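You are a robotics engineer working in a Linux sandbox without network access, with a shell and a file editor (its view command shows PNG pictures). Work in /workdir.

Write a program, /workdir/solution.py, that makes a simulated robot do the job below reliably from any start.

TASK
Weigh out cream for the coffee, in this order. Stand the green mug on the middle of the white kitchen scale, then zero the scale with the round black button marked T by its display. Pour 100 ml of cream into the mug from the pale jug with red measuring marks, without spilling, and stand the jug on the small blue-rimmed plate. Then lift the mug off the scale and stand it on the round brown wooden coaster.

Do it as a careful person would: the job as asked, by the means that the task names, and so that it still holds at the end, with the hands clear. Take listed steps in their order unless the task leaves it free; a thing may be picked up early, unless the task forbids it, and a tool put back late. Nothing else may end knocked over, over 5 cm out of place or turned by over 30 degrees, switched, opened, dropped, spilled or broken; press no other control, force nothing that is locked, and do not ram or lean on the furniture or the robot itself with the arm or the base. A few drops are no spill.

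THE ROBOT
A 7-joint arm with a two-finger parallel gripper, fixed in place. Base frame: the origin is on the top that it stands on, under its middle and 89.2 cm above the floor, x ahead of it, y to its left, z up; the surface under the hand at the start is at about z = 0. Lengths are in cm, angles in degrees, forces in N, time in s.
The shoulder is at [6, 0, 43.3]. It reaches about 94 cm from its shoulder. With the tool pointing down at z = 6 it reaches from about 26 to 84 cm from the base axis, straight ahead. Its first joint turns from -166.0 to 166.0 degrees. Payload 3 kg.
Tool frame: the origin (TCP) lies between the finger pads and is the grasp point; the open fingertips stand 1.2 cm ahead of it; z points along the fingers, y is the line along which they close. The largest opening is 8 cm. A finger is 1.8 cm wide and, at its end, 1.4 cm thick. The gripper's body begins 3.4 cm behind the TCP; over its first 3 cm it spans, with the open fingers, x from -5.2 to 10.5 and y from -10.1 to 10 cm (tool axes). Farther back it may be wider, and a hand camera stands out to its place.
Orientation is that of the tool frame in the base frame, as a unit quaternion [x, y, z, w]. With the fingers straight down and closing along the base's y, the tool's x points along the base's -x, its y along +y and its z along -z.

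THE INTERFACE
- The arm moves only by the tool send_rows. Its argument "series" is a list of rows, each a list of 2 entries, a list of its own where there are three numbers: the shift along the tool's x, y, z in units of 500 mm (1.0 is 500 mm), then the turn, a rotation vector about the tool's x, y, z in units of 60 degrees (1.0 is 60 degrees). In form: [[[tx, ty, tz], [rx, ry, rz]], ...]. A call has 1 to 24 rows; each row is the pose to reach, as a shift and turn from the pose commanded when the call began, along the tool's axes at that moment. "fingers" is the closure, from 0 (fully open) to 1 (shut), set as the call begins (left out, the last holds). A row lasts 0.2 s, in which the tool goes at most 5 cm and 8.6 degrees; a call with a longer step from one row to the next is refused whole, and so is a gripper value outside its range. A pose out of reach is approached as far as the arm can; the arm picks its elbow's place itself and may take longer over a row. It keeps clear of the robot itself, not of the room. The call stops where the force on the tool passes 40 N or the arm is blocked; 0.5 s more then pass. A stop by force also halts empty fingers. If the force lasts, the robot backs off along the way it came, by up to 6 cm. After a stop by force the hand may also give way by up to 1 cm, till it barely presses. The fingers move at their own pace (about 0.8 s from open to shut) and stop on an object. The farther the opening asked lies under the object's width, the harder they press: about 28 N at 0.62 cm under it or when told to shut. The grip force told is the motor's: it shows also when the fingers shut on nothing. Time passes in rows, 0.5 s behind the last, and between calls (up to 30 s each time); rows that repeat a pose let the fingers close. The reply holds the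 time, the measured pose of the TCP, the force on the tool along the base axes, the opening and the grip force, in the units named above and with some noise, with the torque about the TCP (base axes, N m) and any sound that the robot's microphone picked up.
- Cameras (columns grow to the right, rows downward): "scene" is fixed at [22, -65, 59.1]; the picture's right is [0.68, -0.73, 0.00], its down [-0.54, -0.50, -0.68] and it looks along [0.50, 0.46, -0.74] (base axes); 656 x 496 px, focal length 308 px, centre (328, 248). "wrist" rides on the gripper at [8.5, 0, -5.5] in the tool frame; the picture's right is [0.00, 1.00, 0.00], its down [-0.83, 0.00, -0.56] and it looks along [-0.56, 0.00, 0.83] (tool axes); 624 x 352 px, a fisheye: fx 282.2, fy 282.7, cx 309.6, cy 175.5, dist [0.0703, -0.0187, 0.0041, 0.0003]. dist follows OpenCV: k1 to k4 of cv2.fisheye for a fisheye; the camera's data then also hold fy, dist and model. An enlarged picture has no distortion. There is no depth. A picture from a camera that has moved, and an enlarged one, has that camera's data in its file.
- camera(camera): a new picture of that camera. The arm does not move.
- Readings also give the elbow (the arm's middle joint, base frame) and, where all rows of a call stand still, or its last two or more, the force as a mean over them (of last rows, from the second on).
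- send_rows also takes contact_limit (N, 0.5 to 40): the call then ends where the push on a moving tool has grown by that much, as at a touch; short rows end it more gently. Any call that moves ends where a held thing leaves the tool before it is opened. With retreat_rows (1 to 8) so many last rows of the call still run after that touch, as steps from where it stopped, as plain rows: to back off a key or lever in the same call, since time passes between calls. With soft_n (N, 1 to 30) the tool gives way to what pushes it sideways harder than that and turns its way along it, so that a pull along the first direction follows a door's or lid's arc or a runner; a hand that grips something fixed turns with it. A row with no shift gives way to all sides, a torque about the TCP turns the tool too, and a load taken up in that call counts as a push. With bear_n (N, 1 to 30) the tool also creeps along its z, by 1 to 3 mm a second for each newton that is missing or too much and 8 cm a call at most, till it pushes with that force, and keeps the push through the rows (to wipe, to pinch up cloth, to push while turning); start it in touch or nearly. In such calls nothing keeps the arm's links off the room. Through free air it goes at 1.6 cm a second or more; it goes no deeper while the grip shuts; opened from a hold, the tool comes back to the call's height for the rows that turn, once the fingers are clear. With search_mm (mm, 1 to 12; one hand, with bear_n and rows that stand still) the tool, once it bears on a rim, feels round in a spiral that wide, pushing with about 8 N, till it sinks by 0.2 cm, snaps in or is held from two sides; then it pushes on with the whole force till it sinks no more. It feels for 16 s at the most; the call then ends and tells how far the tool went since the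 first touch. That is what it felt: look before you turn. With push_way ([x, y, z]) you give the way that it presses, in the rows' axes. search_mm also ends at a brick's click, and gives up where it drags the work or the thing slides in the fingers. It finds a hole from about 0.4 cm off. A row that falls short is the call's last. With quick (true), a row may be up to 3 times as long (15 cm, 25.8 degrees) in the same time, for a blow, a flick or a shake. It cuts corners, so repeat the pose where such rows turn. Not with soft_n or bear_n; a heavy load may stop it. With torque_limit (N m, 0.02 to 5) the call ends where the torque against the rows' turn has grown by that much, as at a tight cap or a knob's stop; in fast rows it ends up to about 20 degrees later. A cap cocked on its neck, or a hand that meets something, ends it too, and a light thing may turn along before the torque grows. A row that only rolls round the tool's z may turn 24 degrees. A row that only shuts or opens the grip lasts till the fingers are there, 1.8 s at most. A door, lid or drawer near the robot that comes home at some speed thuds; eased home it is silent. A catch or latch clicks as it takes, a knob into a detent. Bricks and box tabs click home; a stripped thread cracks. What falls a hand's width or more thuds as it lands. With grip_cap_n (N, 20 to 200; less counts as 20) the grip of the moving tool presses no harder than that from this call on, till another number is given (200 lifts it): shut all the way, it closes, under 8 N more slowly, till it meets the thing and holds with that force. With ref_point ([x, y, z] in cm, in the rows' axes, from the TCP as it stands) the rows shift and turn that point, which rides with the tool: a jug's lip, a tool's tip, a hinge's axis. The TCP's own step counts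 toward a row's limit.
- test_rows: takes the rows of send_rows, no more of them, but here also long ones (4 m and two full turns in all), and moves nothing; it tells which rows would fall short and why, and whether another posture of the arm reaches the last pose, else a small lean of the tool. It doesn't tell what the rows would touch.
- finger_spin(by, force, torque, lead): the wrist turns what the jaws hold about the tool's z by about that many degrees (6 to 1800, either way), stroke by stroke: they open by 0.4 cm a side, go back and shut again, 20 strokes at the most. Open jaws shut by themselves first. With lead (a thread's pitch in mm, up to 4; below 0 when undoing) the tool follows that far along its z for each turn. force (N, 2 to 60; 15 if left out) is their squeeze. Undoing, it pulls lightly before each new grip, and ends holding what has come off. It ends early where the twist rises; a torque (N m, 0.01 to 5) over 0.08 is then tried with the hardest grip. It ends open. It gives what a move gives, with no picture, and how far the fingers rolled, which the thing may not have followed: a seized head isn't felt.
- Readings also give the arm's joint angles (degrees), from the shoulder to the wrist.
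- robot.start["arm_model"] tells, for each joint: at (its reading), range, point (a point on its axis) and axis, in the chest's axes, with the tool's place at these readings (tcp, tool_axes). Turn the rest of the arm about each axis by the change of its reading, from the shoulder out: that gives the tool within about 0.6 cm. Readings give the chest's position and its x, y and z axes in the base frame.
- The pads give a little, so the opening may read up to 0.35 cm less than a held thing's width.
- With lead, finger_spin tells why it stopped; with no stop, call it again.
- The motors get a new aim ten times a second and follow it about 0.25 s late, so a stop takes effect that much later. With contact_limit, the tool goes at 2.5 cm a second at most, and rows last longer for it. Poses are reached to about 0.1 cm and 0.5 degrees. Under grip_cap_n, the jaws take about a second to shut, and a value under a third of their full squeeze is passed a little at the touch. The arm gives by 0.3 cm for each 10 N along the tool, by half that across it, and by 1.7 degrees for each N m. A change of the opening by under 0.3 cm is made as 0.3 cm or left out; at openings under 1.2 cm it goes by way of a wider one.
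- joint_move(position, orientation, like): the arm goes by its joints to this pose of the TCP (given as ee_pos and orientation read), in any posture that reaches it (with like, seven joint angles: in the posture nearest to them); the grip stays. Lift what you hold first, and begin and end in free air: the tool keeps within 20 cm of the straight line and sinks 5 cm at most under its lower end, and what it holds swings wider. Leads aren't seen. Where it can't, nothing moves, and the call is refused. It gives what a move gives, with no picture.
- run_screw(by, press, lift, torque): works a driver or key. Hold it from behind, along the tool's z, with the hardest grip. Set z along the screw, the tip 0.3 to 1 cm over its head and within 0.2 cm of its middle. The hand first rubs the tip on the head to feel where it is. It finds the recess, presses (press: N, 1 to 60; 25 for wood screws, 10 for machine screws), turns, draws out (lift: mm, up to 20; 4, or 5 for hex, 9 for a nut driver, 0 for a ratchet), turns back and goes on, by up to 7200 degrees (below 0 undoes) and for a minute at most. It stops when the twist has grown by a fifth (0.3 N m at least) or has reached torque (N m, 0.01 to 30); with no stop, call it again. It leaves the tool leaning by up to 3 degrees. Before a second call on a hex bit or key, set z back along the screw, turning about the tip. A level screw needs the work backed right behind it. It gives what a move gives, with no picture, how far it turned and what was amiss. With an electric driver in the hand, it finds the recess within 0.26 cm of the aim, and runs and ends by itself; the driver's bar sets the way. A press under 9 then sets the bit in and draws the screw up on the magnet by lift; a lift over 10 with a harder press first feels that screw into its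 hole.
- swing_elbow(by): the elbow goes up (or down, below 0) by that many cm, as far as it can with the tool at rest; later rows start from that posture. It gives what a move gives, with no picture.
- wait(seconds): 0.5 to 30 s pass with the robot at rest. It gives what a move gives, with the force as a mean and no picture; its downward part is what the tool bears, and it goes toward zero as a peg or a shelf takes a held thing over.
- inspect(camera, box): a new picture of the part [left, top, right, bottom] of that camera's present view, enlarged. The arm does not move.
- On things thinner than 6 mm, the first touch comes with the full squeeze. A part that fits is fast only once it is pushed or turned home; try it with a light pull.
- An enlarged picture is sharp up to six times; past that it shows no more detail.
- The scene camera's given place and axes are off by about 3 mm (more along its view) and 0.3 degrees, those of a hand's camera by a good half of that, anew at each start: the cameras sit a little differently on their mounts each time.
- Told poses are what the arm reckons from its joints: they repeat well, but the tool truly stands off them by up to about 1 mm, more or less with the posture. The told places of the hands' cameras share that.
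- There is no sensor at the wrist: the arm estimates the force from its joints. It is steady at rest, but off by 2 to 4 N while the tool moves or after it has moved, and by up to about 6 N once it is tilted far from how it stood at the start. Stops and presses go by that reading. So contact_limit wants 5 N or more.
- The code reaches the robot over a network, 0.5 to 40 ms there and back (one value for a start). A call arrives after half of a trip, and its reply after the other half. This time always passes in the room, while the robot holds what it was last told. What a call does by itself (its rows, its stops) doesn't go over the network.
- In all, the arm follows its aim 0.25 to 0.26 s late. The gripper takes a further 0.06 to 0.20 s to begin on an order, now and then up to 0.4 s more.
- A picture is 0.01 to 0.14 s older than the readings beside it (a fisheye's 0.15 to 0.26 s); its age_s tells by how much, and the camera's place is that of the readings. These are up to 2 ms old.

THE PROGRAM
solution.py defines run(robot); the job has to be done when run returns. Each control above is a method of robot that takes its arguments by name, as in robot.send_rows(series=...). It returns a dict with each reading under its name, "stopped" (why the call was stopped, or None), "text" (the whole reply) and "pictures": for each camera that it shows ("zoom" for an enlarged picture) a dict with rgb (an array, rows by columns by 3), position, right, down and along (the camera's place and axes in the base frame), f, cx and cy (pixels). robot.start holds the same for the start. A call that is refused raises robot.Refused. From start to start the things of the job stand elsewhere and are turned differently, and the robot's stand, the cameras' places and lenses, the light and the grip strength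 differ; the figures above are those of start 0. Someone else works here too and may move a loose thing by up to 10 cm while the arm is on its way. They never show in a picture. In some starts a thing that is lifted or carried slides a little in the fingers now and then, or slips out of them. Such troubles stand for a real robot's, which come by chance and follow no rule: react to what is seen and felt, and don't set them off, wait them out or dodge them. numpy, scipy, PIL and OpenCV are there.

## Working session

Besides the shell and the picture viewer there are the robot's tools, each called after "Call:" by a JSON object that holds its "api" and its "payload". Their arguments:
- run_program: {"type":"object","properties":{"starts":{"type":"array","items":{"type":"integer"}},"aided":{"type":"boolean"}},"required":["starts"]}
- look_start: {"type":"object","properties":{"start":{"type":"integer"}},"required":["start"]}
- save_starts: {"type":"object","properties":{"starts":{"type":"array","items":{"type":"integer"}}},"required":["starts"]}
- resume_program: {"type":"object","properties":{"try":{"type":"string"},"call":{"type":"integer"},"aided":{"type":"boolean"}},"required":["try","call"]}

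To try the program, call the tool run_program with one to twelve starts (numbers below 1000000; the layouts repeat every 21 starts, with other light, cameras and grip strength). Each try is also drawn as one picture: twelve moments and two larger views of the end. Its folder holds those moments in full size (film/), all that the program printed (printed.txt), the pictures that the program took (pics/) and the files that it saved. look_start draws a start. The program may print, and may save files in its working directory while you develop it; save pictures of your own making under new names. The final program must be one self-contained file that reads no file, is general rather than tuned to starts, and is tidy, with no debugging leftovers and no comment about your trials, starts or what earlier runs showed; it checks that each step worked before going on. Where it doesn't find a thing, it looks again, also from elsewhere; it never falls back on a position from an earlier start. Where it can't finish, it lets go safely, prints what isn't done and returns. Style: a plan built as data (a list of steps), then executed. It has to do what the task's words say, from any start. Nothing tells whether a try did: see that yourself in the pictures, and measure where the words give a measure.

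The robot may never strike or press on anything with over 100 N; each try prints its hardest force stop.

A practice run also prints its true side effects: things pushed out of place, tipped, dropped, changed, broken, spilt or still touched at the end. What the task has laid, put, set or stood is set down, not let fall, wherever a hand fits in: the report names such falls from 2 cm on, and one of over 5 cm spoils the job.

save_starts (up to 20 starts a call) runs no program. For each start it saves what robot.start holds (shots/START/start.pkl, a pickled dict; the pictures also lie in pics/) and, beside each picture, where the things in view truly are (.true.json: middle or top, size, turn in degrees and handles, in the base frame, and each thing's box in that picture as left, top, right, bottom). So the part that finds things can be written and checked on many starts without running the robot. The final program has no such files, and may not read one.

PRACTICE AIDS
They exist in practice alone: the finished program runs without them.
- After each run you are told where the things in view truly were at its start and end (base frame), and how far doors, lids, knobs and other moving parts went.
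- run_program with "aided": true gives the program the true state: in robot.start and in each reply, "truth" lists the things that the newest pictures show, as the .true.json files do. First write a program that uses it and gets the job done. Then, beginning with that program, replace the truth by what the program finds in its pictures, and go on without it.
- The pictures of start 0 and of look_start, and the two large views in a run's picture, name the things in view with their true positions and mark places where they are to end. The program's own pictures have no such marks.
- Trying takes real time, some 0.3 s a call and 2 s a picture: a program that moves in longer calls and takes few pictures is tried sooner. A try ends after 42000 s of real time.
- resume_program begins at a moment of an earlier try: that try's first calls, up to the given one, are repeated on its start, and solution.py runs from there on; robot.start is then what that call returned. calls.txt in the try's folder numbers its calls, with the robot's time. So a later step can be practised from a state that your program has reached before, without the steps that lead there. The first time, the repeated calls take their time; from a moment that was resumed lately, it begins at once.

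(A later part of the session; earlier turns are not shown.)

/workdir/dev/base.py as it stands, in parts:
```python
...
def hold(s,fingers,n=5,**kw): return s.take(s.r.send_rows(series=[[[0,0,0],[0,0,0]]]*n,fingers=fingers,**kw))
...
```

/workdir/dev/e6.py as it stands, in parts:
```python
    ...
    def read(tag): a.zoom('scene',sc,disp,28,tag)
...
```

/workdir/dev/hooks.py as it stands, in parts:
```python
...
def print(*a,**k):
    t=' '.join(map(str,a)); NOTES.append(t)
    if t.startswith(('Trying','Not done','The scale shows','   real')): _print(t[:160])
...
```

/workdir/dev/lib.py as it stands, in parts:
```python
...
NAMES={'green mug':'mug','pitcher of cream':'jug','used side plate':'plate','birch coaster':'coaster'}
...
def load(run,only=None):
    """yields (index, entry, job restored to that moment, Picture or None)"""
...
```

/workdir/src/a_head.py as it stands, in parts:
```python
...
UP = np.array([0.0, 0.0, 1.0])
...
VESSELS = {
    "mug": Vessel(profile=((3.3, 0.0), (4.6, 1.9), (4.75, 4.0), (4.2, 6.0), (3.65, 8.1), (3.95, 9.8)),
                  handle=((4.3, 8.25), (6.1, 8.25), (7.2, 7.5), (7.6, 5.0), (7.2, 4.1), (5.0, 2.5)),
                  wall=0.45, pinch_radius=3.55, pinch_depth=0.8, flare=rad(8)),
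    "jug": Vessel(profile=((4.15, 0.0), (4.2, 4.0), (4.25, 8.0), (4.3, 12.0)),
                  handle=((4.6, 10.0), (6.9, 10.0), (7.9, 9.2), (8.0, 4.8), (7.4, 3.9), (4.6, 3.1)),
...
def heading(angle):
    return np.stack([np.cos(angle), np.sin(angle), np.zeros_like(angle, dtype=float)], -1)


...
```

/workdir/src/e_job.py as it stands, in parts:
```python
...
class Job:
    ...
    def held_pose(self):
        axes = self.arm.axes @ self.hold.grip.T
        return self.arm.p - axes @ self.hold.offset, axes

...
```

```bash
cd /workdir; cat src/d_arm.py; cat dev/hooks.py dev/crutch.py
```

```text
# ---------------------------------------------------------------------------------------------
# The robot: motions and pictures
# ---------------------------------------------------------------------------------------------

AJAR, SHUT = 0.7, 1.0       # closures: 2.4 cm open, and pinching


@dataclass
class Frame:
    """A frame that rides with the tool: where it is now, and the tool's place and axes in it."""
    key: np.ndarray
    offset: np.ndarray
    grip: np.ndarray


class Arm:
    def __init__(self, robot):
        self.robot, self.model = robot, ArmModel(robot.start)
        self.lens = Picture(robot.start["pictures"]["wrist"])
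        self.scene_lens = Picture(robot.start["pictures"]["scene"])
        self.note(robot.start)
        self.aim = self.p, self.axes

    def note(self, reply):
        self.p, self.axes = np.array(reply["ee_pos"]), Rotation.from_quat(reply["orientation"]).as_matrix()
        self.q, self.gap, self.time = rad(reply["joint angles"]), reply["finger_gap"], reply["time_s"]
        return reply

    def wait(self, seconds):
        return self.note(self.robot.wait(seconds=seconds))

    def fingers(self, closure):
        self.note(self.robot.send_rows(series=[[[0, 0, 0], [0, 0, 0]]] * 4, fingers=closure))

    def rows(self, p, axes):
        """The poses as rows from the pose last commanded."""
        shifts = (p - self.aim[0]) @ self.aim[1] / 50
        turns = Rotation.from_matrix(self.aim[1].T @ axes).as_rotvec(degrees=True) / 60
        return np.stack([shifts, turns], 1).tolist()

    def glide(self, frame, goal, pace=2.5, **options):
        """Take the frame to the goal key at up to pace cm a row. Returns why it stopped short, if it did."""
        start = frame.key
        p, axes = tool_pose(start + np.linspace(0, 1, 9)[:, None] * (goal - start), frame.offset, frame.grip)
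        # Whatever the tool is off the start of the path fades out along it.
        off, askew = self.aim[0] - p[0], Rotation.from_matrix(self.aim[1] @ axes[0].T).as_rotvec()
        length = np.linalg.norm(np.diff(p, axis=0), axis=1).sum() + np.linalg.norm(off)
        turn = np.linalg.norm((goal - start)[3:]) + np.linalg.norm(askew)
        effort = max(length / pace, turn / rad(min(2.5 * pace, 8)))
        calls = int(effort / 15) + 1
        for call in range(calls):
            t = np.linspace(0, 1, max(int(1.55 * effort / calls) + 1, 3) + 1)[1:]
            t = (call + t * t * (3 - 2 * t)) / calls
            p, axes = tool_pose(start + t[:, None] * (goal - start), frame.offset, frame.grip)
            p, axes = p + np.outer(1 - t, off), Rotation.from_rotvec(np.outer(1 - t, askew)).as_matrix() @ axes
            reply = self.note(self.robot.send_rows(series=self.rows(p, axes), **options))
            frame.key, self.aim = start + t[-1] * (goal - start), (p[-1], axes[-1])
            if reply["stopped"] or np.linalg.norm(self.p - p[-1]) > 0.8:
                self.aim = self.p, self.axes
                frame.key = self.measured_key(frame)
                return reply["stopped"] or "the arm fell short"
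        return None

    def measured_key(self, frame):
        """Where the readings put the frame."""
        axes = self.axes @ frame.grip.T
        yaw = frame.key[3] + wrap(bearing(axes[:, 1]) - np.pi / 2 - frame.key[3])
        return key(self.p - axes @ frame.offset, yaw, np.arctan2(-axes[2, 0], axes[2, 2]))

    def follow(self, frame, keys, pace=2.5):
        for goal in keys:
            stopped = self.glide(frame, goal, pace)
            if stopped:
                raise Trouble(f"a move was cut short ({stopped})")

    def can_follow(self, frame, keys):
        """Ask the robot whether it would get along the keys."""
        legs = np.vstack([frame.key, keys])
        marks = np.append(0, np.cumsum(np.abs(np.diff(legs, axis=0)) @ [1, 1, 1, 20, 20] + 1e-6))
        dense = np.stack([np.interp(np.linspace(0, marks[-1], 25)[1:], marks, column) for column in legs.T], 1)
        return not self.robot.test_rows(series=self.rows(*tool_pose(dense, frame.offset, frame.grip))).get("would fall short")

    def travel(self, options, obstacles):
        """Go through free air to where the cheapest option begins that can be reached."""
        options = options.best(12)
        for i, goal in enumerate(options.first_q):
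            way = self.model.transit(self.q, goal, obstacles)
            try:
                for q in way or []:
                    p, axes = (pose[0] for pose in self.model.forward(q[None])[:2])
                    reply = self.note(self.robot.joint_move(position=p.tolist(), like=np.degrees(q).tolist(),
                                                            orientation=Rotation.from_matrix(axes).as_quat().tolist()))
                    self.aim = (self.p, self.axes) if reply["stopped"] else (p, axes)
                    if reply["stopped"]:
                        raise Trouble(f"a free move was cut short ({reply['stopped']})")
            except self.robot.Refused:
                continue
            if way:
                return options[[i]], Frame(options.paths[0][i, 0], options.offset[i], options.grip[i])
        raise Trouble("the arm finds no way there")

    def own_pieces(self, camera):
        """The parts of the robot that can hide things from this camera."""
        state = self.model.forward(self.q[None])
        centres, radii = self.model.all_balls(state) if camera == "scene" else self.model.link_balls(state, UPPER_ARM_BALLS)
        pieces = [centre + radius * BALL for centre, radius in zip(centres[0], radii)]
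        pieces += [np.vstack([ring(rounding, z, (length, width)) for z in (bottom, min(top, 90))]) + [x, y, 0]
                   for x, y, _, length, width, rounding, bottom, top in STAND]
        for side in (-1, 1):
            finger = [(x, side * (self.gap / 2 + y), z) for x in (-1.1, 1.1)
                      for y, z in ((-0.1, 1.3), (1.6, 1.3), (-0.1, -0.9), (3.2, -3.4), (1.0, -3.4))]
            pieces.append(self.p + np.array(finger) @ self.axes.T)
        palm = [(x, y, -3.3) for x in (-2.2, 2.2) for y in (-10.3, 0, 10.3)]
        return pieces + [self.p + np.array(half) @ self.axes.T for half in (palm[:2] + palm[3:5], palm[1:3] + palm[4:])]

    def picture(self, camera):
        reply = self.robot.camera(camera=camera)
        return Picture(reply["pictures"][camera]).behind(self.own_pieces(camera))

    def close_up(self, camera, points):
        """An enlarged picture of the points, or None if they are out of the camera's view."""
        lens = self.scene_lens
        if camera == "wrist":
            lens = self.lens
            lens.eye, lens.axes = self.p + self.axes @ CAMERA_IN_TOOL, self.axes @ CAMERA_AXES
        pixels = lens.pixels(points)
        middle, half = (pixels.max(0) + pixels.min(0)) / 2, max(0.6 * np.ptp(pixels, axis=0).max(), 30)
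        if (middle < 5).any() or (middle > lens.size - 5).any():
            return None
        box = np.clip([middle - half, middle + half], 0, lens.size).astype(int).ravel().tolist()
        reply = self.robot.inspect(camera=camera, box=box)
        return Picture(reply["pictures"]["zoom"]).behind(self.own_pieces(camera))

# ---- development hooks ----
import pickle, time, traceback
NOTES=[]; _print=print
def print(*a,**k):
    t=' '.join(map(str,a)); NOTES.append(t)
    if t.startswith(('Trying','Not done','The scale shows','   real')): _print(t[:160])
LOG=[]; TRUTH={}; RAW={}
NAMES={'green mug':'mug','pitcher of cream':'jug','used side plate':'plate','birch coaster':'coaster'}
def truth_things(tr):
    T={}
    for t in tr:
        y=rad(t.get('yaw',0))
        if t['name'] in NAMES:
            n=NAMES[t['name']]; off={'mug':1.75,'jug':2.15}.get(n,0)
            T[n]=Thing(n,np.array([*t['centre'][:2],t['foot_top_z'][0]])-off*heading(y),y,t['tilt'])
        if t['name']=='kitchen scale pan': T['scale']=Thing('scale',np.array([*t['top'][:2],0])-1.8*heading(y+np.pi/2),y)
    return T
class Spy:
    def __init__(s,r): s.r=r; s.start=r.start; s.Refused=r.Refused; s.job=None; s.lastd=(None,0); s.lasth=None; s.see(r.start); s.t=0
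    def see(s,rep):
        for n,t in truth_things(rep.get('truth') or []).items():
            h=s.job.hold.name if getattr(s,'job',None) and s.job.hold else None
            if n in TRUTH and n!=h and apart(t.at,TRUTH[n].at)>.8 and n!=getattr(s,'lasth',None): print('   [truth] %s moved'%n,TRUTH[n].at.round(1),'->',t.at.round(1),'yaw %.0f->%.0f'%tuple(np.degrees([TRUTH[n].yaw,t.yaw])),'tilt',t.score,'t',rep.get('time_s'),'tcp',rep.get('ee_pos'))
            TRUTH[n]=t
        j=getattr(s,'job',None)
        if j and j.hold and 'ee_pos' in rep:
            for t in rep.get('truth') or []:
                if NAMES.get(t['name'])==j.hold.name:
                    n=j.hold.name; ax=Rotation.from_quat(rep['orientation']).as_matrix()@j.hold.grip.T; at=np.array(rep['ee_pos'])-ax@j.hold.offset
                    d=(np.array(t['centre'])-at)@ax-({'mug':1.75,'jug':2.15}[n]*heading(j.hold.handle)+VESSELS[n].height/2*UP)
                    old=s.lastd
                    if old[0] is not j.hold or np.abs(d-old[1]).max()>.3: print('   [hang]',n,d.round(1),'tilt',t['tilt'],'of %.0f'%np.degrees(np.arccos(min(1,ax[2,2]))),'z %.1f'%at[2],'gap',rep['finger_gap'],rep['finger_force'],'t',rep['time_s']); s.lastd=(j.hold,d)
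    def __getattr__(s,name):
        def call(**kw):
            w0=time.time()
            try: rep=getattr(s.r,name)(**kw)
            except s.Refused as e: print('   [refused]',name,e); raise
            s.see(rep); j=s.job; s.t=rep.get('time_s',s.t)
            if j and j.hold: s.lasth=j.hold.name
            elif name=='joint_move': s.lasth=None
            if rep.get('stopped') and 'as much as was asked' not in rep['stopped']: print('   [stopped]',name,rep['stopped'],'t',s.t)
            if name=='test_rows' and rep.get('would fall short'): print('   [test]',rep['text'][:300])
            for w in ('out of reach','heard'):
                if name!='test_rows' and w in rep['text']: i=rep['text'].index(w); print('   [%s]'%name,rep['text'][i:i+100].split('\n')[0],'t',s.t)
            fr=[f.name for f in traceback.extract_stack()[:-1]]; fr=fr[len(fr)-fr[::-1].index('_run'):] if '_run' in fr else fr
            LOG.append(dict(wall=time.time()-w0,call=name,kw={k:v for k,v in kw.items() if k!='series'},rep={k:(v if k!='pictures' else {c:{a:b for a,b in p.items() if a!='rgb'} for c,p in v.items()}) for k,v in rep.items() if k!='text'},stack=fr,things=copy.deepcopy({n:vars(t) for n,t in j.things.items()}) if j else {},hold=copy.deepcopy(vars(j.hold)) if j and j.hold else None,shift=j.scene_shift if j else 0,truth={n:vars(t) for n,t in TRUTH.items()}))
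            return rep
        return call
_init=Job.__init__
def init(self,robot): _init(self,robot); robot.job=self
Job.__init__=init
def err(n,t):
    if n not in TRUTH: return ''
    return 'err %.2f dz %.1f yaw %.0f'%(apart(t.at,TRUTH[n].at),t.at[2]-TRUTH[n].at[2],np.degrees(wrap(t.yaw-TRUTH[n].yaw)) if n not in DISCS else 0)
def wrapm(name,after):
    f=getattr(Job,name)
    def g(self,*a,**k):
        r=f(self,*a,**k); after(self,r,*a); return r
    g.__name__=name; setattr(Job,name,g)
wrapm('look_closely',lambda s,r,n,at,p:print('   look',n,r,*(('%.2f'%s.things[n].score,err(n,s.things[n])) if r else (at.round(0),)),'t',s.arm.time))
wrapm('pinpoint',lambda s,r,n,w:print('   pin',n,r,'%.2f'%s.things[n].score,err(n,s.things[n])))
wrapm('read_from_above',lambda s,r:print('   display',r))
def _cg(s,r):
    n=s.hold.name; at,ax=s.held_pose()
    print('   grip',n,'gap',s.arm.gap,*(('d',((TRUTH[n].at-at)@ax).round(2),'tilt',TRUTH[n].score,'yaw %.0f'%np.degrees(wrap(TRUTH[n].yaw-s.hold.key[3]-s.hold.handle))) if n in TRUTH else ()),'t',s.arm.time)
wrapm('check_grip',_cg)
_run=run
_run.__code__=_run.__code__.replace(co_name='_run')
def run(robot):
    t0=time.time(); spy=Spy(robot)
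    try: _run(spy)
    except Exception as e: NOTES.append(traceback.format_exc()); _print('CRASH',repr(e)[:150],traceback.extract_tb(e.__traceback__)[-1].lineno)
    print('   real %.0f s, cpu %.0f s, sim %.0f s, calls %d'%(time.time()-t0,time.process_time(),spy.t,len(LOG)))
    pickle.dump((dict(robot.start),LOG),open('log.pkl','wb')); open('notes.txt','w').write('\n'.join(NOTES))

def _fix(s,n):
    if n in TRUTH and (n not in s.things or apart(s.things[n].at,TRUTH[n].at)>.6 or (n not in DISCS and abs(wrap(s.things[n].yaw-TRUTH[n].yaw))>rad(15))):
        print('   [crutch]',n); s.things[n]=replace(TRUTH[n],score=.5)
_lc,_pp,_gl=Job.look_closely,Job.pinpoint,Job.glance
def look_closely(s,n,at,p):
    r=_lc(s,n,at,p)
    if r or (n in TRUTH and apart(at,TRUTH[n].at)<12): _fix(s,n); return True
    return r
def pinpoint(s,n,w): _pp(s,n,w); _fix(s,n); return True
def glance(s,w=None):
    r=_gl(s,w)
    for t in s.standing(): _fix(s,t.name)
    return r
Job.look_closely,Job.pinpoint,Job.glance=look_closely,pinpoint,glance
```

```bash
cd /workdir; cat src/e_job.py
```

```text
# ---------------------------------------------------------------------------------------------
# Skills
# ---------------------------------------------------------------------------------------------

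GOOD_FIT = 0.45
ANY_THING = (0, 0, 0, 200, 200, 0, 0, 13.0)         # where something not yet found may stand
CELLS = np.array([(x, y, 0.0) for x in range(-25, 101, 25) for y in range(-100, 101, 25) if np.hypot(x, y) < 110])
LOOKOUTS = 52 * heading(rad([0, 50, -50, 95, -95]))
NEAREST = {"scale": 1.2, "plate": 2.5, "coaster": 1.8}      # how far off the middle a vessel may stand


@dataclass
class Hold(Frame):
    """A vessel in the fingers."""
    name: str
    handle: float           # the handle's bearing in the frame
    came_from: np.ndarray


class Job:
    def __init__(self, robot):
        self.arm, self.things, self.hold = Arm(robot), {}, None
        self.planner = Planner(self.arm.model, self.things)
        self.scene_shift = np.zeros(3)
        self.failed_pours = []

    # -- Looking ------------------------------------------------------------------------------

    def picture(self, camera):
        picture = self.arm.picture(camera)
        if camera == "scene":
            picture.eye = picture.eye + self.scene_shift
        return picture

    def held_pose(self):
        axes = self.arm.axes @ self.hold.grip.T
        return self.arm.p - axes @ self.hold.offset, axes

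    def standing(self, *without):
        return [thing for name, thing in self.things.items()
                if name not in without and not (self.hold and self.hold.name == name)]

    def showing(self, name, pictures):
        """The pictures, with whatever else may hide this thing marked."""
        pieces = [piece for other in self.standing(name) for piece in placed_pieces(other.name, other.at, turn_z(other.yaw))]
        if self.hold and self.hold.name != name:
            at, axes = self.held_pose()
            pieces += placed_pieces(self.hold.name, at, axes @ turn_z(self.hold.handle))
        return [picture.behind(pieces) for picture in pictures]

    def taken(self, name, height):
        """The room that other things take up at this height."""
        bodies = [prisms(other)[0] for other in self.standing(name)] + STAND
        return [body for body in bodies if body[6] <= height + 0.5 < body[7]]

    def floors(self, name, at):
        """The heights at which a thing near this place could be standing."""
        bases = [base for base in self.standing(*VESSELS) if apart(base.at, at) < FOOTPRINT[base.name] + 8]
        return [0.0] + [base.top[2] for base in bases if name in VESSELS]

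    def floor_at(self, at):
        under = [base for base in self.standing(*VESSELS) if prism_distance(at * [1, 1, 0], prisms(base)) < 0.1]
        return under[0].top[2] if under else 0.0

    def spot(self, name, pictures, near):
        """The thing's best fit within 12 cm of a place."""
        fits = [refine(pictures, best_near(pictures, name, np.append(near[:2], z), self.taken(name, z)))
                for z in self.floors(name, near)]
        if name in VESSELS:
            fits = [fit for fit in fits if abs(self.floor_at(fit.at) - fit.at[2]) < 0.1] or fits
        return max(fits, key=lambda fit: fit.score)

    def travel(self, options):
        unknown = [ANY_THING] if len(self.things) < len(FOOTPRINT) else []
        return self.arm.travel(options, self.planner.obstacles() + unknown)

    def view(self, points, distances=(34, 42, 50)):
        """Take the wrist camera over the points."""
        self.travel(self.planner.views(points, distances, self.arm.q))

    def guesses(self, name, pictures):
        """Places where the thing seems to be, likeliest first."""
        pictures = self.showing(name, pictures)
        fits = [best_near(pictures, name, cell, self.taken(name, 0)) for cell in CELLS]
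        return sorted((fit for fit in fits if fit.score > GOOD_FIT), key=lambda fit: -fit.score)

    def look_closely(self, name, at, pictures):
        """Fit the thing in a picture from close above. Returns whether it is there."""
        height = VESSELS[name].height if name in VESSELS else 2.0
        self.view(at + ring(FOOTPRINT[name], height + 0.5)[::6])
        pictures.append(self.picture("wrist"))
        shown = self.showing(name, pictures[-1:])
        fit = self.spot(name, shown, at)
        if fit.score > GOOD_FIT:
            self.things[name] = facing(shown[0], fit)
        return fit.score > GOOD_FIT

    def find(self, name, pictures=None):
        """Find a thing anew: where it was, then where the pictures suggest, then from other places."""
        pictures, tried = pictures or [], []
        if name in self.things:
            if self.look_closely(name, self.things[name].at, pictures):
                return self.things[name]
            pictures.append(self.picture("scene"))
        for lookout in [None, *LOOKOUTS]:
            if lookout is not None:
                self.view(lookout[None], (55, 48))
                pictures += [self.picture("scene"), self.picture("wrist")]
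            fresh = [fit.at for fit in self.guesses(name, pictures[-6:]) if all(apart(fit.at, at) > 5 for at in tried)]
            for at in fresh[:1]:
                tried.append(at)
                if self.look_closely(name, at, pictures):
                    return self.things[name]
        raise Hopeless(f"the {name} is not to be seen standing anywhere")

    def glance(self, wrist=None):
        """Without moving, bring the places of the standing things up to date."""
        pictures = [wrist or self.picture("wrist"), self.picture("scene")]
        for old in self.standing():
            shown = self.showing(old.name, pictures)
            still = refine(shown, old)
            moved = self.spot(old.name, shown, old.at) if still.score < 0.7 else still
            if moved.score > max(GOOD_FIT + 0.05, still.score + 0.12) and apart(moved.at, old.at) > 1.5:
                print(f"The {old.name} has been moved.")
                self.things[old.name] = facing(shown[0], moved) if old.name in VESSELS else replace(
                    moved, yaw=old.yaw + wrap(2 * (moved.yaw - old.yaw)) / 2)
        return pictures

    def pinpoint(self, name, wrist):
        """Correct a thing's place by the wrist camera, if that sees it well. Returns whether it does."""
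        fit = refine(self.showing(name, [wrist]), self.things[name])
        if fit.score > GOOD_FIT:
            self.things[name] = fit
        return fit.score > GOOD_FIT

    def reading(self, cameras=("wrist", "scene")):
        """The grams on the display as seen from where the arm is, or None."""
        scale = self.things["scale"]
        for camera in cameras:
            picture = self.arm.close_up(camera, scale.point(DISPLAY + ring(0.1, 0, (4.0, 2.2))))
            if picture:
                picture.eye = picture.eye + (self.scene_shift if camera == "scene" else 0)
                grams = read_display(self.showing("scale", [picture])[0], scale)
                if grams is not None:
                    return grams
        return None

    def read_from_above(self):
        grams = self.reading()
        for distances in [(30, 38), (44, 52)]:
            if grams is None:
                self.view(self.things["scale"].point(DISPLAY + ring(0.1, 0.5, DISPLAY_HALF)[::6]), distances)
                self.pinpoint("scale", self.picture("wrist"))
                grams = self.reading()
        if grams is None:
            raise Trouble("the display cannot be read")
        return grams

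    # -- Handling -----------------------------------------------------------------------------

    def holding(self):
        hold = self.hold
        return self.planner.holding(self.arm.q, hold.key[:3], hold.key[3], hold.offset, hold.grip, hold.handle)

    def check_grip(self):
        """Make sure that the vessel is still held, and see how it hangs. Returns the wrist picture."""
        hold = self.hold
        wrist = self.picture("wrist")
        if self.arm.gap < 0.12:
            raise Trouble(f"the {hold.name} is not in the fingers")
        return wrist

    def pick_up(self, name, onward):
        """Pinch the vessel's wall in a way that suits what is to come, and lift it."""
        thing, vessel = self.things[name], VESSELS[name]
        plans = onward(self.planner.lift(self.planner.grasps(name).best(300, 2), name))
        if not len(plans):
            raise Trouble(f"no grip on the {name} lets the arm do the rest")
        self.arm.fingers(AJAR)
        plan, frame = self.travel(plans.best(12, 1))
        for height in (vessel.pinch_depth + FINGERTIP + 1.8, 0.0):
            wrist = self.picture("wrist")
            if not self.pinpoint(name, wrist) or apart(self.things[name].at, thing.at) > 1.2:
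                raise Trouble(f"the {name} is no longer where it was")
            goal = raised(key(self.things[name].at, frame.key[3]), height)
            if height:
                self.arm.follow(frame, [goal])
            elif self.arm.glide(frame, goal, 0.8, contact_limit=8):
                raise Trouble(f"the fingers ran into the {name}")
        self.arm.fingers(SHUT)
        self.hold = Hold(frame.key, frame.offset, frame.grip, name, plan.handle[0], thing.at)
        if not 0.12 < self.arm.gap < 1.0:
            raise Trouble(f"the fingers did not get the {name}'s wall")
        self.arm.follow(self.hold, plan.paths[2][0, 1:], 1.0)

    def route(self, plans):
        """The cheapest of the plans that the robot agrees it can follow."""
        plans = plans.best(6)
        for i in range(len(plans)):
            if self.arm.can_follow(self.hold, np.vstack([path[i, 1:] for path in plans.paths[1:3]])):
                return plans[[i]]
        raise Trouble(f"there is no way on with the {self.hold.name} held like this")

    def carry(self, keys):
        """Follow a planned route; its legs in line with each other are run as one."""
        keys = np.vstack([self.hold.key, keys])
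        keys = keys[np.append(True, np.abs(np.diff(keys, axis=0)).max(1) > 0.02)]
        legs = unit(np.diff(keys, axis=0))
        corner = (legs * np.roll(legs, -1, 0)).sum(1) < 0.999
        corner[-1:] = True
        self.arm.follow(self.hold, keys[1:][corner])

    def lower(self, keys):
        """Bring the vessel down along the keys till it stands, let go and draw the fingers out."""
        hold, floor = self.hold, keys[-1]
        self.arm.follow(hold, keys[:-1], 0.8)
        stopped = self.arm.glide(hold, raised(floor, 0.5), 0.8, contact_limit=6)
        for _ in range(3):
            before = hold.key[2]
            stopped = self.arm.glide(hold, raised(floor, -0.7), 0.15, contact_limit=5)
            if hold.key[2] < floor[2] + 0.2 or hold.key[2] > before - 0.1:
                break
        if not stopped or hold.key[2] > floor[2] + 1.6:
            raise Trouble(f"the {hold.name} did not come to stand where it should")
        self.arm.fingers(AJAR)
        self.things[hold.name], self.hold = Thing(hold.name, floor[:3], hold.key[3] + hold.handle), None
        self.arm.follow(hold, [raised(hold.key, 3.5)], 1.2)
        self.arm.follow(hold, [raised(floor, APPROACH)])

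    def spot_on(self, base, name):
        """The middle of the base, or as near to it as the robot's stand lets the vessel come."""
        spot = self.things[base].top
        out = way_out(spot, VESSELS[name])
        return spot + unit(out) * max(0.0, np.linalg.norm(out) - 1.5)

    def set_downs(self, options, name, base):
        def yaw_cost(handle):
            """On the scale the handle should point away from the display."""
            return 2 * ramp(np.abs(wrap(handle - self.things["scale"].yaw - np.pi / 2)), rad(45), rad(130))

        return self.planner.set_downs(options, name, self.spot_on(base, name), yaw_cost if base == "scale" else None)

    def recover(self):
        """Get back to empty fingers in free air, with nothing let fall."""
        hold, arm = self.hold, self.arm
        arm.wait(0.5)
        if hold and 0.12 < arm.gap < 1.0:
            arm.glide(hold, key(hold.key[:3] + UP, hold.key[3]), 1.5)
            plan = self.route(self.planner.set_downs(self.holding(), hold.name, hold.came_from))
            self.carry(plan.paths[1][0, 1:])
            self.lower(plan.paths[2][0, 1:])
            return
        if hold:
            self.things[hold.name] = replace(self.things[hold.name], at=np.append(hold.key[:2], self.floor_at(hold.key[:3])))
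            self.hold = None
        arm.fingers(AJAR)
        frame = Frame(key(arm.p, 0.0), np.zeros(3), arm.axes)
        arm.glide(frame, raised(frame.key, max(0.0, 21 - arm.p[2])), 1.5, contact_limit=15)
        self.glance()
        for name in VESSELS:
            self.find(name)

    # -- Steps --------------------------------------------------------------------------------

    def survey(self):
        pictures = [self.picture("scene"), self.picture("wrist")]
        for name in ("scale", "plate", "mug", "coaster", "jug"):
            if name not in self.things:
                self.find(name, pictures)
            if name == "scale":
                scale = self.things["scale"]
                seen = refine(pictures[:1], scale)
                if seen.score > GOOD_FIT:
                    self.scene_shift = self.scene_shift + scale.at - seen.at
                    pictures[0].eye = pictures[0].eye + scale.at - seen.at

    def stand(self, name, base):
        if not self.hold:
            self.pick_up(name, lambda options: self.set_downs(options, name, base))
        plan = None
        for _ in range(5):
            wrist = self.glance(self.check_grip())[0]
            arrived = plan and apart(self.hold.key[:3], self.things[base].top) < 6
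            if arrived:
                self.pinpoint(base, wrist)
                error = self.spot_on(base, name) - plan.end[0, :3]
                if np.linalg.norm(error[:2]) < 1.0:
                    break
            plan = self.route(self.set_downs(self.holding(), name, base))
            self.carry(plan.paths[1][0, 1:])
        else:
            raise Trouble(f"the {base} does not stay in one place")
        self.lower(plan.paths[2][0, 1:] + [*error[:2], 0, 0, 0])
        self.check_stands(name, base)

    def check_stands(self, name, base):
        off = apart(self.find(name).at, self.things[base].top)
        if off > NEAREST[base]:
            raise Trouble(f"the {name} stands {off:.1f} cm off the middle of the {base}")

    def zero_scale(self):
        if abs(self.read_from_above()) < 50:
            print("The scale shows next to nothing already.")
        self.arm.fingers(SHUT)
        for force in (6, 12, 20, 30):
            _, frame = self.travel(self.planner.presses(self.things["scale"].point(BUTTON), self.arm.q))
            before = self.things["scale"].point(BUTTON)
            self.pinpoint("scale", self.glance()[0])
            button = key(self.things["scale"].point(BUTTON), *frame.key[3:])
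            if apart(button[:3], before) > 1.0:
                raise Trouble("the scale is no longer where it was")
            self.arm.follow(frame, [raised(button, 5)])
            if self.arm.glide(frame, raised(button, 0.6), 1.0, contact_limit=8):
                raise Trouble("the fingers met something on their way to the button")
            self.arm.glide(frame, raised(button, -0.35 - 0.035 * force), 0.25, contact_limit=force)
            self.arm.follow(frame, [raised(button, 17)])
            self.arm.wait(1.0)
            if abs(self.read_from_above()) <= 1:
                return
        raise Trouble("the display does not go to zero")

    def pours(self, options):
        return self.set_downs(self.planner.pours(options).best(200, 3 if len(options) > 1 else None), "jug", "plate")

    def pour(self):
        if not self.hold:
            self.pick_up("jug", self.pours)
        plan = None
        for _ in range(5):
            wrist = self.glance(self.check_grip())[0]
            if plan and apart(self.things["mug"].at, planned_for) < 1.0:
                break
            planned_for = self.things["mug"].at
            plan = self.route(self.pours(self.holding()))
            self.carry(plan.paths[1][0, 1:])
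        else:
            raise Trouble("the mug does not stay in one place")
        self.pinpoint("scale", wrist)
        self.tip(TILT_WATCH)
        grams = self.meter_out()
        self.tip(0.0)
        print(f"The scale shows {grams} g of cream.")

    def tip(self, tilt, pace=2.5):
        """Turn the jug to this tilt, with its lip kept on the planned track."""
        mouth, yaw, now = self.things["mug"].at + VESSELS["mug"].height * UP, *self.hold.key[3:]
        knots = [k for k in rad([15, 30, 42, 54]) if min(now, tilt) + 0.05 < k < max(now, tilt) - 0.05]
        tilts = np.array(sorted(knots, reverse=tilt < now) + [tilt])
        self.arm.follow(self.hold, pour_key(mouth, yaw + 0 * tilts, tilts), pace)

    def meter_out(self):
        """Tip the jug little by little, ever more slowly as the display nears the target."""
        tilt, before, then, blind = TILT_WATCH, None, 0.0, 0
        for _ in range(120):
            grams = self.reading()
            print("   pour", np.degrees(tilt).round(1), grams, self.arm.time)
            if grams is None:
                blind += 1
                tilt += rad(2.5 if not before else -3)
                if blind > 6:
                    raise Trouble("the display cannot be read")
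                self.tip(tilt)
                continue
            span, missing = self.arm.time - then, TARGET_GRAMS - grams
            rate = 0.0 if before is None else max(grams - before, 0) / span
            before, then = grams, self.arm.time
            if missing <= 1.1 * rate + 0.3:
                self.tip(tilt - rad(10), 3.2)
                self.arm.wait(0.5)
                before = self.reading()
                if before is None or before >= TARGET_GRAMS - 2:
                    return before
                self.tip(tilt)
                then = self.arm.time
                continue
            # The flow in g/s is about the square of the degrees by which the jug is past brimming.
            wanted = np.clip(missing / 5, 1.7, 8)
            tilt += rad(np.clip(0.8 * (np.sqrt(wanted) - np.sqrt(rate)) + 0.11 * min(wanted, rate), -1.5, 2.5))
            if tilt > rad(85):
                raise Hopeless("the jug is empty")
            self.tip(tilt)
        raise Trouble("the cream does not run")


# ---------------------------------------------------------------------------------------------
# The plan
# ---------------------------------------------------------------------------------------------

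PLAN = [
    ("find the things", Job.survey, ()),
    ("stand the mug on the middle of the scale", Job.stand, ("mug", "scale")),
    ("zero the scale", Job.zero_scale, ()),
    ("pour 100 ml of cream into the mug", Job.pour, ()),
    ("stand the jug on the plate", Job.stand, ("jug", "plate")),
    ("stand the mug on the coaster", Job.stand, ("mug", "coaster")),
]
ATTEMPTS = 5


def run(robot):
    job = Job(robot)
    for number, (words, skill, arguments) in enumerate(PLAN):
        for attempt in range(1, ATTEMPTS + 1):
            try:
                skill(job, *arguments)
                print(f"Done: {words}.")
                break
            except (Trouble, robot.Refused) as trouble:
                print(f"Trying to {words}: {trouble}.")
                job.recover()
                if isinstance(trouble, Hopeless) or attempt == ATTEMPTS:
                    print("Not done: " + "; ".join(step[0] for step in PLAN[number:]) + ".")
                    return
```

```bash
cd /workdir; cat dev/lib.py dev/bench.py dev/view.py; cat dev/t8.py dev/tplan.py
```

```text
import sys,pickle,json,time,os,glob
sys.path.insert(0,'/workdir/dev'); from mont import mont
for _f in sorted(glob.glob('/workdir/src/[abc]_*.py')): exec(compile(open(_f).read(),_f,'exec'))
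NAMES={'green mug':'mug','pitcher of cream':'jug','used side plate':'plate','birch coaster':'coaster'}
def truth_things(tr):
    T={}
    for t in tr:
        y=rad(t.get('yaw',0))
        if t['name'] in NAMES:
            n=NAMES[t['name']]; off={'mug':1.75,'jug':2.15}.get(n,0)
            T[n]=Thing(n,np.array([*t['centre'][:2],t['foot_top_z'][0]])-off*heading(y),y)
        if t['name']=='kitchen scale pan': T['scale']=Thing('scale',np.array([*t['top'][:2],0])-1.8*heading(y+np.pi/2),y)
    return T
def shot(s):
    st=pickle.load(open(f'/workdir/shots/{s}/start.pkl','rb'))
    tr=json.load(open(f'/workdir/shots/{s}/pics/000_scene.true.json'))['things']+json.load(open(f'/workdir/shots/{s}/pics/000_wrist.true.json'))['things']
    return st,truth_things(tr)
def draw(pic,things,k=1,col=(255,0,255),im=None):
    if im is None: im=cv2.resize(pic.rgb[...,::-1],None,fx=k,fy=k,interpolation=cv2.INTER_CUBIC)
    for t in things:
        P,N=outline(placed_pieces(t.name,t.at,turn_z(t.yaw)),pic.eye,90)
        for u in pic.pixels(P): 
            u=(u+.5)*k-.5
            if abs(u).max()<5000: cv2.circle(im,tuple(np.round(u*8).astype(int).tolist()),5,col,-1,cv2.LINE_AA,3)
    return im
for _f in sorted(glob.glob('/workdir/src/[de]_*.py')): exec(compile(open(_f).read(),_f,'exec'))
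class FakeRobot:
    Refused=type('Refused',(Exception,),{})
    def __init__(s,st): s.start=st
def load(run,only=None):
    """yields (index, entry, job restored to that moment, Picture or None)"""
    d=glob.glob('/workdir/runs/%03d_start%s'%(int(str(run).split(':')[0]),(str(run).split(':')+['*'])[1]))[0]; st,L=pickle.load(open(d+'/log.pkl','rb')); rep=st; files=iter(sorted(glob.glob(d+'/pics/*.png'))[2:])
    for i,e in enumerate(L):
        if 'ee_pos' in e['rep']: rep=e['rep']
        if not e['rep'].get('pictures'): continue
        list(e['rep']['pictures'].values())[0]['rgb']=cv2.imread(next(files))[...,::-1].copy()
        if only and not only(i,e): continue
        j=Job(FakeRobot(st)); j.arm.note(rep); j.things.update({n:Thing(**t) for n,t in e['things'].items()}); j.hold=Hold(**e['hold']) if e['hold'] else None; j.scene_shift=e['shift']
        cam=e['kw']['camera']; pic=Picture(list(e['rep']['pictures'].values())[0]).behind(j.arm.own_pieces(cam))
        if cam=='scene': pic.eye=pic.eye+e['shift']
        e['T']={n:Thing(**t) for n,t in e['truth'].items()}; e['cam']=cam; e['zoom']=e['call']=='inspect'; e['tag']='/'.join(e['stack'][-5:-2])
        yield i,e,j,pic
def shade(im,pic,z=1):
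    m=cv2.resize((pic.cover>z).astype(np.uint8),im.shape[1::-1],interpolation=cv2.INTER_NEAREST)>0; im[m]=im[m]*.6+[60,0,0]; return im
"""bench.py kinds [patch file]"""
exec(open('/workdir/dev/lib.py').read())
for a in sys.argv[2:]:
    if a.endswith('.py'): exec(open(a).read())
from collections import defaultdict
RUNS=[a for a in sys.argv[2:] if not a.endswith('.py')] or ['12:0']+['14:%d'%s for s in (1,2,4,5,6,7,8,9,10,13,19,20)]
if len(RUNS)==1 and ':' not in RUNS[0]: RUNS=['%s:%s'%(RUNS[0],d.split('start')[1]) for d in sorted(glob.glob('/workdir/runs/%03d_start*'%int(RUNS[0])))]
kinds=sys.argv[1]; R=defaultdict(list)
def gazed(pic,T,names):
    def off(n): u=pic.pixels(T[n].at+3*UP); return np.linalg.norm(u-pic.centre)
    n=min(names,key=off); return n if off(n)<70 else None
def fix(T):
    for n,t in T.items():
        if n in VESSELS and t.at[2]>2.2: T[n]=None
    return {n:t for n,t in T.items() if t}
for run in RUNS:
    seq=[]; seen=0; done=False
    for i,e,j,pic in load(run,lambda i,e:e['call']=='camera'):
        T=fix(e['T']); st=e['stack']; tag='%s/%d'%(run,i)
        if 'c' in kinds and e['cam']=='wrist' and 'look_closely' in st:
            n=gazed(pic,T,T); c=pic.eye+pic.axes[:,2]*(-pic.eye[2]/pic.axes[2,2])
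            if n in('scale','plate','coaster'):
                for v in VESSELS:
                    if v in T and apart(T[v].at,T[n].at)<6: n=v
            if n:
                sh=j.showing(n,[pic]); f=j.spot(n,sh,T[n].at+[3,-2,0]); g=facing(sh[0],f)
                R['close '+n+(' up' if T[n].at[2]>.5 else '')].append((f.score,apart(f.at,T[n].at),abs(np.degrees(wrap(g.yaw-T[n].yaw))) if n not in DISCS else 0,tag))
            for m in FOOTPRINT:
                if 'survey' in st and (m not in T or apart(T[m].at,c)>24):
                    R['false '+m].append((-j.spot(m,j.showing(m,[pic]),c).score,0,0,tag))
        if 'p' in kinds and e['cam']=='wrist' and 'pick_up' in st and not j.hold and T:
            n=min([v for v in VESSELS if v in T],key=lambda v:apart(T[v].at,j.arm.p))
            if apart(T[n].at,j.things[n].at)<1:
                f=refine(j.showing(n,[pic]),replace(T[n],at=j.things[n].at+[.3,-.3,0])); R['pin %s %s'%(n,'low' if j.arm.p[2]-T[n].at[2]<VESSELS[n].height+4 else 'high')].append((f.score,apart(f.at,T[n].at),0,tag))
        if 'p' in kinds and e['cam']=='wrist' and j.hold and 'check_grip' in st:
            for n in ('scale','plate','coaster'):
                if n in T and apart(T[n].at,j.hold.key[:3])<6:
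                    f=refine(j.showing(n,[pic]),replace(T[n],at=j.things[n].at+[.3,-.3,0])); R['hover '+n].append((f.score,apart(f.top,T[n].top),0,tag))
        if 'g' in kinds and 'survey' in st and not done:
            if 'coaster' in j.things and len(seq)>=6:
                done=True; _,T0=shot(int(run.split(':')[1])%21); T0={**T0,**T}
                all_=dict(j.things)
                for n,k in (('scale',2),('plate',3),('mug',4),('coaster',5),('jug',6)):
                    j.things.clear(); j.things.update({m:t for m,t in all_.items() if m in ('scale','plate','mug','coaster')[:k-2]})
                    G=j.guesses(n,seq[:k]); rank=[r for r,f in enumerate(G) if apart(f.at,T0[n].at)<8]
                    R['global '+n].append((G[rank[0]].score if rank else -1,rank[0] if rank else 9,max([f.score for f in G if apart(f.at,T0[n].at)>=8],default=0),run))
            seq.append(pic)
for k,v in sorted(R.items()):
    a=np.array([x[:3] for x in v]); v.sort()
    print('%-16s n=%-3d score min %.2f p10 %.2f med %.2f | err med %.2f max %.2f | 3rd max %.2f | worst'%(k,len(v),a[:,0].min(),np.percentile(a[:,0],10),np.median(a[:,0]),np.median(a[:,1]),a[:,1].max(),a[:,2].max()),' '.join('%s(%.2f,%.1f)'%(x[3],x[0],x[1]) for x in v[:3]),'| maxerr',max(v,key=lambda x:x[1])[3])
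exec(open('/workdir/dev/lib.py').read())
ims=[];lab=[]
for a in sys.argv[1:]:
    run,k=a.split('/')
    for i,e,j,pic in load(run,lambda i,e:i==int(k)):
        im=draw(pic,[t for t in e['T'].values() if not(j.hold and j.hold.name==t.name)])
        if j.hold:
            at,ax=j.held_pose(); P,N=outline(placed_pieces(j.hold.name,at,ax@turn_z(j.hold.handle)),pic.eye,90)
            for u in pic.pixels(P): cv2.circle(im,tuple(np.round(u).astype(int).tolist()),1,(0,0,255),-1)
        ims.append(im); lab.append(a)
mont(ims,'/workdir/dev/m.png',2,(560,316),lab)
exec(open('/workdir/dev/lib.py').read())
from collections import Counter
def leans(o): return dict(sorted(Counter(np.abs(np.degrees(np.arcsin(o.grip[:,1,2]))).round().astype(int).tolist()).items()))
f0=Planner.follow
def f(self,o,keys,*a,**k):
    r=f0(self,o,keys,*a,**k); print('     follow',len(keys),leans(o),'->',leans(r)); return r
for s in (2,13):
    st,T=shot(s); P=Planner(ArmModel(st),T); sc=T['scale']; T['mug']=Thing('mug',sc.top,sc.yaw+rad(100)); T['jug']=Thing('jug',T['plate'].top,0)
    Planner.follow=f; print(s)
    g=P.lift(P.grasps('mug').best(300,2),'mug'); spot=T['coaster'].top; print(way_out(spot,VESSELS['mug']))
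    o=P.set_downs(g,'mug',spot)
import sys,pickle,json,time
exec(open('src/a_head.py').read()+open('src/c_plan.py').read())
NAMES={'green mug':'mug','pitcher of cream':'jug','used side plate':'plate','birch coaster':'coaster'}
def truth_things(tr):
    T={}
    for t in tr:
        y=rad(t.get('yaw',0))
        if t['name'] in NAMES:
            n=NAMES[t['name']]; off={'mug':1.75,'jug':2.15}.get(n,0)
            T[n]=Thing(n,np.array([*t['centre'][:2],t['foot_top_z'][0]])-off*heading(y),y)
        if t['name']=='kitchen scale pan': T['scale']=Thing('scale',np.array([*t['top'][:2],0])-1.8*heading(y+np.pi/2),y)
    return T
def desc(o):
    if not len(o): return 'NONE'
    b=o.best(1); z=b.grip[0][:,2]
    return 'n=%d cost %.2f lean %.0f handle %.0f q0 %s qend %s'%(len(o),b.cost[0],np.degrees(np.arcsin(z[1])),np.degrees(b.handle[0]),np.degrees(b.first_q[0]).round().astype(int),np.degrees(b.q[0]).round().astype(int))
if __name__=='__main__':
  for s in map(int,sys.argv[1:]):
    st=pickle.load(open(f'shots/{s}/start.pkl','rb')); T=truth_things(json.load(open(f'shots/{s}/pics/000_scene.true.json'))['things'])
    P=Planner(ArmModel(st),T); t0=time.time()
    g=P.lift(P.grasps('mug').best(150,2),'mug'); sc=T['scale']
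    o=P.set_downs(g,'mug',sc.top,lambda h:2*ramp(np.abs(wrap(h-sc.yaw-np.pi/2)),rad(45),rad(130))); print(s,'mug ',desc(o),'%.1fs'%(time.time()-t0)); t0=time.time()
    b=o.best(1); T['mug']=Thing('mug',sc.top,b.end[0,3]+b.handle[0])
    g=P.grasps('jug'); g=P.lift(g.best(250,2),'jug'); o=P.pours(g,None); print(s,'pour',desc(o),'%.1fs'%(time.time()-t0)); t0=time.time()
    o=P.set_downs(o.best(200,3),'jug',T['plate'].top); print(s,'plat',desc(o),'%.1fs'%(time.time()-t0)); t0=time.time()
    if len(o):
        b=o.best(1); T['jug']=Thing('jug',T['plate'].top,b.end[0,3]+b.handle[0])
        k=b.paths[4][0]; print('     vis',[bool(P.wrist_sees_display(k[i:i+1],b.offset,b.grip)[0]) for i in range(2,7)],'h',b.paths[3][0][:,2].max(),b.paths[5][0][:,2].max())
    g=P.lift(P.grasps('mug').best(300,2),'mug'); spot=T['coaster'].top; w=way_out(spot,VESSELS['mug']); spot=spot+unit(w)*max(0,np.linalg.norm(w)-1.5)
    o=P.set_downs(g,'mug',spot); print(s,'coas',desc(o),'%.1fs'%(time.time()-t0))
```

```bash
cd /workdir; for r in 014 016 017; do for d in runs/${r}_start*; do echo "$d: $(grep -E 'grip|left the tool' $d/notes.txt | sed -E 's/ +/ /g' | awk '{print}' | grep -vE 'd \[ ?-?0\.[0-3][0-9]? +-?0\.[0-3][0-9]? +-?0\.[0-2][0-9]? ?\]' | cut -c1-75 | head -4 | tr '\n' '|')"; done; done | cut -c1-330
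```

```text
runs/014_start1:  grip jug gap 0.58 d [-0.18 0. -0.17] tilt 1 yaw -1 t 137.7|
runs/014_start10:  grip mug gap 0.52 d [ 0.06 -0.29 -0.3 ] tilt 3 yaw 0 t 81.6| grip mug gap 0.84 d [ 0.06 0.41 -0.26] tilt 3 yaw 6 t 201.5| grip mug gap 0.84 d [ 0.08 0.4 -0.29] tilt 3 yaw 6 t 205.6|
runs/014_start13: 
runs/014_start19:  grip mug gap 0.88 d [ 0.18 0.44 -0.18] tilt 4 yaw 7 t 47.2| grip mug gap 0.88 d [ 0.1 0.41 -0.2 ] tilt 4 yaw 7 t 50.8| grip mug gap 0.73 d [-0. 0.38 0.05] tilt 1 yaw 8 t 165.1|
runs/014_start2: 
runs/014_start20:  grip jug gap 0.4 d [-0.32 0.02 -1.09] tilt 5 yaw -2 t 98.5| grip jug gap 0.4 d [-0.41 0.05 -1.22] tilt 5 yaw -2 t 110.5| grip jug gap 0.37 d [-0.22 -0.09 -1.4 ] tilt 6 yaw -1 t 152.6| grip jug gap 0.37 d [-0.28 -0.05 -1.3 ] tilt 6 yaw -1 t 159.0|
runs/014_start4:  grip mug gap 0.75 d [-0.14 -0.03 -0.73] tilt 3 yaw 0 t 38.8| grip mug gap 0.72 d [-0.11 -0.05 -0.48] tilt 1 yaw 0 t 43.0| grip jug gap 0.63 d [-0.2 0.23 -0.76] tilt 3 yaw 0 t 131.8| grip jug gap 0.6 d [-0.18 0.25 -1.14] tilt 4 yaw -4 t 140.5|
runs/014_start5:  grip jug gap 0.59 d [-0.19 0.11 -0.58] tilt 2 yaw -1 t 134.9| grip jug gap 0.59 d [-0.22 0.09 -0.62] tilt 2 yaw -1 t 138.4|
runs/014_start6: 
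runs/014_start7:  grip mug gap 0.62 d [-0.03 0.16 -2.54] tilt 4 yaw -1 t 187.8| [stopped] send_rows stopped in row 5: the held thing left the tool; the co|Trying to stand the mug on the coaster: a move was cut short (stopped in ro| [stopped] send_rows stopped in row 4: the held thing left the tool; the co|
runs/014_start8:  grip mug gap 0.37 d [-0.25 -0.02 -1.64] tilt 4 yaw -0 t 41.9| grip jug gap 0.29 d [-0.15 -0. -0.24] tilt 1 yaw 0 t 81.0| grip jug gap 0.29 d [-0.15 -0. -0.21] tilt 1 yaw 0 t 86.2| grip jug gap 0.29 d [-0.19 0. -0.3 ] tilt 1 yaw 0 t 133.2|
runs/014_start9:  grip mug gap 0.78 d [ 0.23 0.27 -0.34] tilt 3 yaw 4 t 60.1| grip mug gap 0.44 d [-0.31 0.02 -1.13] tilt 5 yaw 8 t 178.8|
runs/016_start12:  grip mug gap 0.78 d [ 0.2 -0.14 -0.32] tilt 8 yaw -4 t 13.6|
runs/016_start13:  grip mug gap 0.56 d [ 0.19 0.05 -0.3 ] tilt 7 yaw -1 t 12.9| grip mug gap 0.53 d [ 0.22 0.23 -0.74] tilt 8 yaw 0 t 17.1|Trying to mug to coaster: no grip on the mug lets the arm do the rest.|Trying to mug to coaster: no grip on the mug lets the arm do the rest.|
runs/016_start14:  grip mug gap 0.81 d [ 0.27 -0.02 -0.3 ] tilt 8 yaw -2 t 12.5| grip mug gap 0.75 d [ 0.2 0.03 -0.37] tilt 6 yaw 1 t 53.1| grip mug gap 0.83 d [ 0.23 -0.03 -0.32] tilt 7 yaw -2 t 113.2| grip mug gap 0.83 d [ 0.3 0.07 -0.3 ] tilt 7 yaw -2 t 121.7|
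runs/016_start2:  grip mug gap 0.76 d [ 0.18 -0.2 -0.34] tilt 8 yaw -5 t 33.1|Trying to mug to coaster: no grip on the mug lets the arm do the rest.|Trying to mug to coaster: no grip on the mug lets the arm do the rest.|Trying to mug to coaster: no grip on the mug lets the arm do the rest.|
runs/016_start4:  grip mug gap 0.51 d [ 0.3 0.11 -0.33] tilt 7 yaw 6 t 19.1| grip mug gap 0.51 d [ 0.28 0.12 -0.36] tilt 8 yaw 6 t 23.4| grip mug gap 0.51 d [-0.43 -0.04 -2.48] tilt 3 yaw 0 t 44.9| grip mug gap 0.36 d [-1.06 0.95 -5.48] tilt 16 yaw 0 t 50.3|
runs/016_start7:  grip mug gap 0.74 d [ 0.18 -0.05 -0.33] tilt 6 yaw -1 t 13.9| grip mug gap 0.59 d [-0.59 0.4 -2.7 ] tilt 10 yaw 3 t 43.7| grip mug gap 0.53 d [-0.59 0.26 -2.97] tilt 10 yaw 4 t 48.7|
runs/016_start8:  grip mug gap 0.82 d [ 0.34 -0.17 -0.31] tilt 7 yaw -3 t 18.8| grip mug gap 0.85 d [ 0.23 -0.02 -0.43] tilt 8 yaw 1 t 41.4| grip mug gap 0.83 d [ 0.32 0.02 -0.57] tilt 8 yaw 1 t 49.9| grip mug gap 0.53 d [ 0.3 -0.36 -0.43] tilt 10 yaw -11 t 105.9|
runs/016_start9:  grip mug gap 0.78 d [ 0.39 0.05 -0.49] tilt 10 yaw 2 t 14.9| [stopped] send_rows stopped in row 17: the held thing left the tool; the c|Trying to mug to scale: a move was cut short (stopped in row 17: the held t|
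runs/017_start25: 
runs/017_start28: 
runs/017_start29:  [stopped] send_rows stopped in row 7: the held thing left the tool; the co| pick: a move was cut short (stopped in row 7: the held thing left the tool|
runs/017_start30: 
runs/017_start31: 
runs/017_start32: 
runs/017_start4: 
runs/017_start7:  [stopped] send_rows stopped in row 7: the held thing left the tool; the co| pick: a move was cut short (stopped in row 7: the held thing left the tool| [stopped] send_rows stopped in row 3: the held thing left the tool; the co|
runs/017_start8: 
runs/017_start9: 
```

```bash
cd /workdir; cat > dev/t11.py <<'E'
exec(open('/workdir/dev/lib.py').read())
# collect all in-hand wrist pictures with truth
out=[]
runs=['12:0']+['%d:%s'%(r,d.split('start')[1]) for r in (14,16,17) for d in sorted(glob.glob('/workdir/runs/%03d_start*'%r))]
for run in runs:
    for i,e,j,pic in load(run,lambda i,e:e['call']=='camera' and e['kw']['camera']=='wrist' and e['hold'] is not None):
        n=j.hold.name
        tr=[t for t in e['rep'].get('truth') or [] if NAMES.get(t['name'])==n]
        if not tr: continue
        t=tr[0]; at,ax=j.held_pose()
        d=(np.array(t['centre'])-at)@ax-({'mug':1.75,'jug':2.15}[n]*heading(j.hold.handle)+VESSELS[n].height/2*UP)
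        dz=t['foot_top_z'][1]-(at[2]+VESSELS[n].height)
        out.append((run,i,n,d.round(2),t['tilt'],round(dz,2),j.arm.gap,round(at[2],1)))
pickle.dump(out,open('/workdir/dev/inhand.pkl','wb'))
print(len(out))
for o in out:
    if o[3][2]<-0.65: print(*o)
E
OPENBLAS_NUM_THREADS=1 python3 dev/t11.py
```

```text
141
14:7 188 mug [-0.03  0.15 -2.14] 4 -1.64 0.62 4.0
14:8 24 mug [-0.24 -0.03 -1.15] 4 -0.54 0.37 4.2
16:4 30 mug [-0.39 -0.03 -2.18] 3 -1.79 0.51 4.2
16:4 34 mug [-1.08  0.95 -3.48] 16 -1.47 0.36 4.0
16:7 29 mug [-0.51  0.45 -1.5 ] 10 -0.3 0.59 3.9
16:7 33 mug [-0.5   0.33 -1.76] 10 -0.47 0.53 4.1
```

```bash
cd /workdir; python3 - <<'E'
import pickle
for o in pickle.load(open('dev/inhand.pkl','rb')):
    if o[0] in('14:20','14:4') and o[2]=='jug': print(*o)
E
OPENBLAS_NUM_THREADS=1 python3 dev/view.py 14:7/188 14:8/24 16:4/30 16:7/29
```

```text
14:20 59 jug [-0.27  0.01 -0.48] 5 0.11 0.4 4.0
14:20 66 jug [-0.33  0.06 -0.62] 5 -0.02 0.4 4.1
14:20 132 jug [-0.19 -0.11 -0.59] 6 0.1 0.37 4.2
14:20 137 jug [-0.26 -0.07 -0.59] 6 0.2 0.37 4.4
14:4 54 jug [-0.08  0.1  -0.03] 2 0.17 0.66 3.9
14:4 58 jug [-0.14  0.12 -0.09] 1 0.02 0.66 4.2
14:4 120 jug [-0.24  0.22 -0.36] 3 -0.06 0.63 4.2
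14:4 125 jug [-0.3   0.24 -0.64] 4 -0.14 0.6 4.5
```

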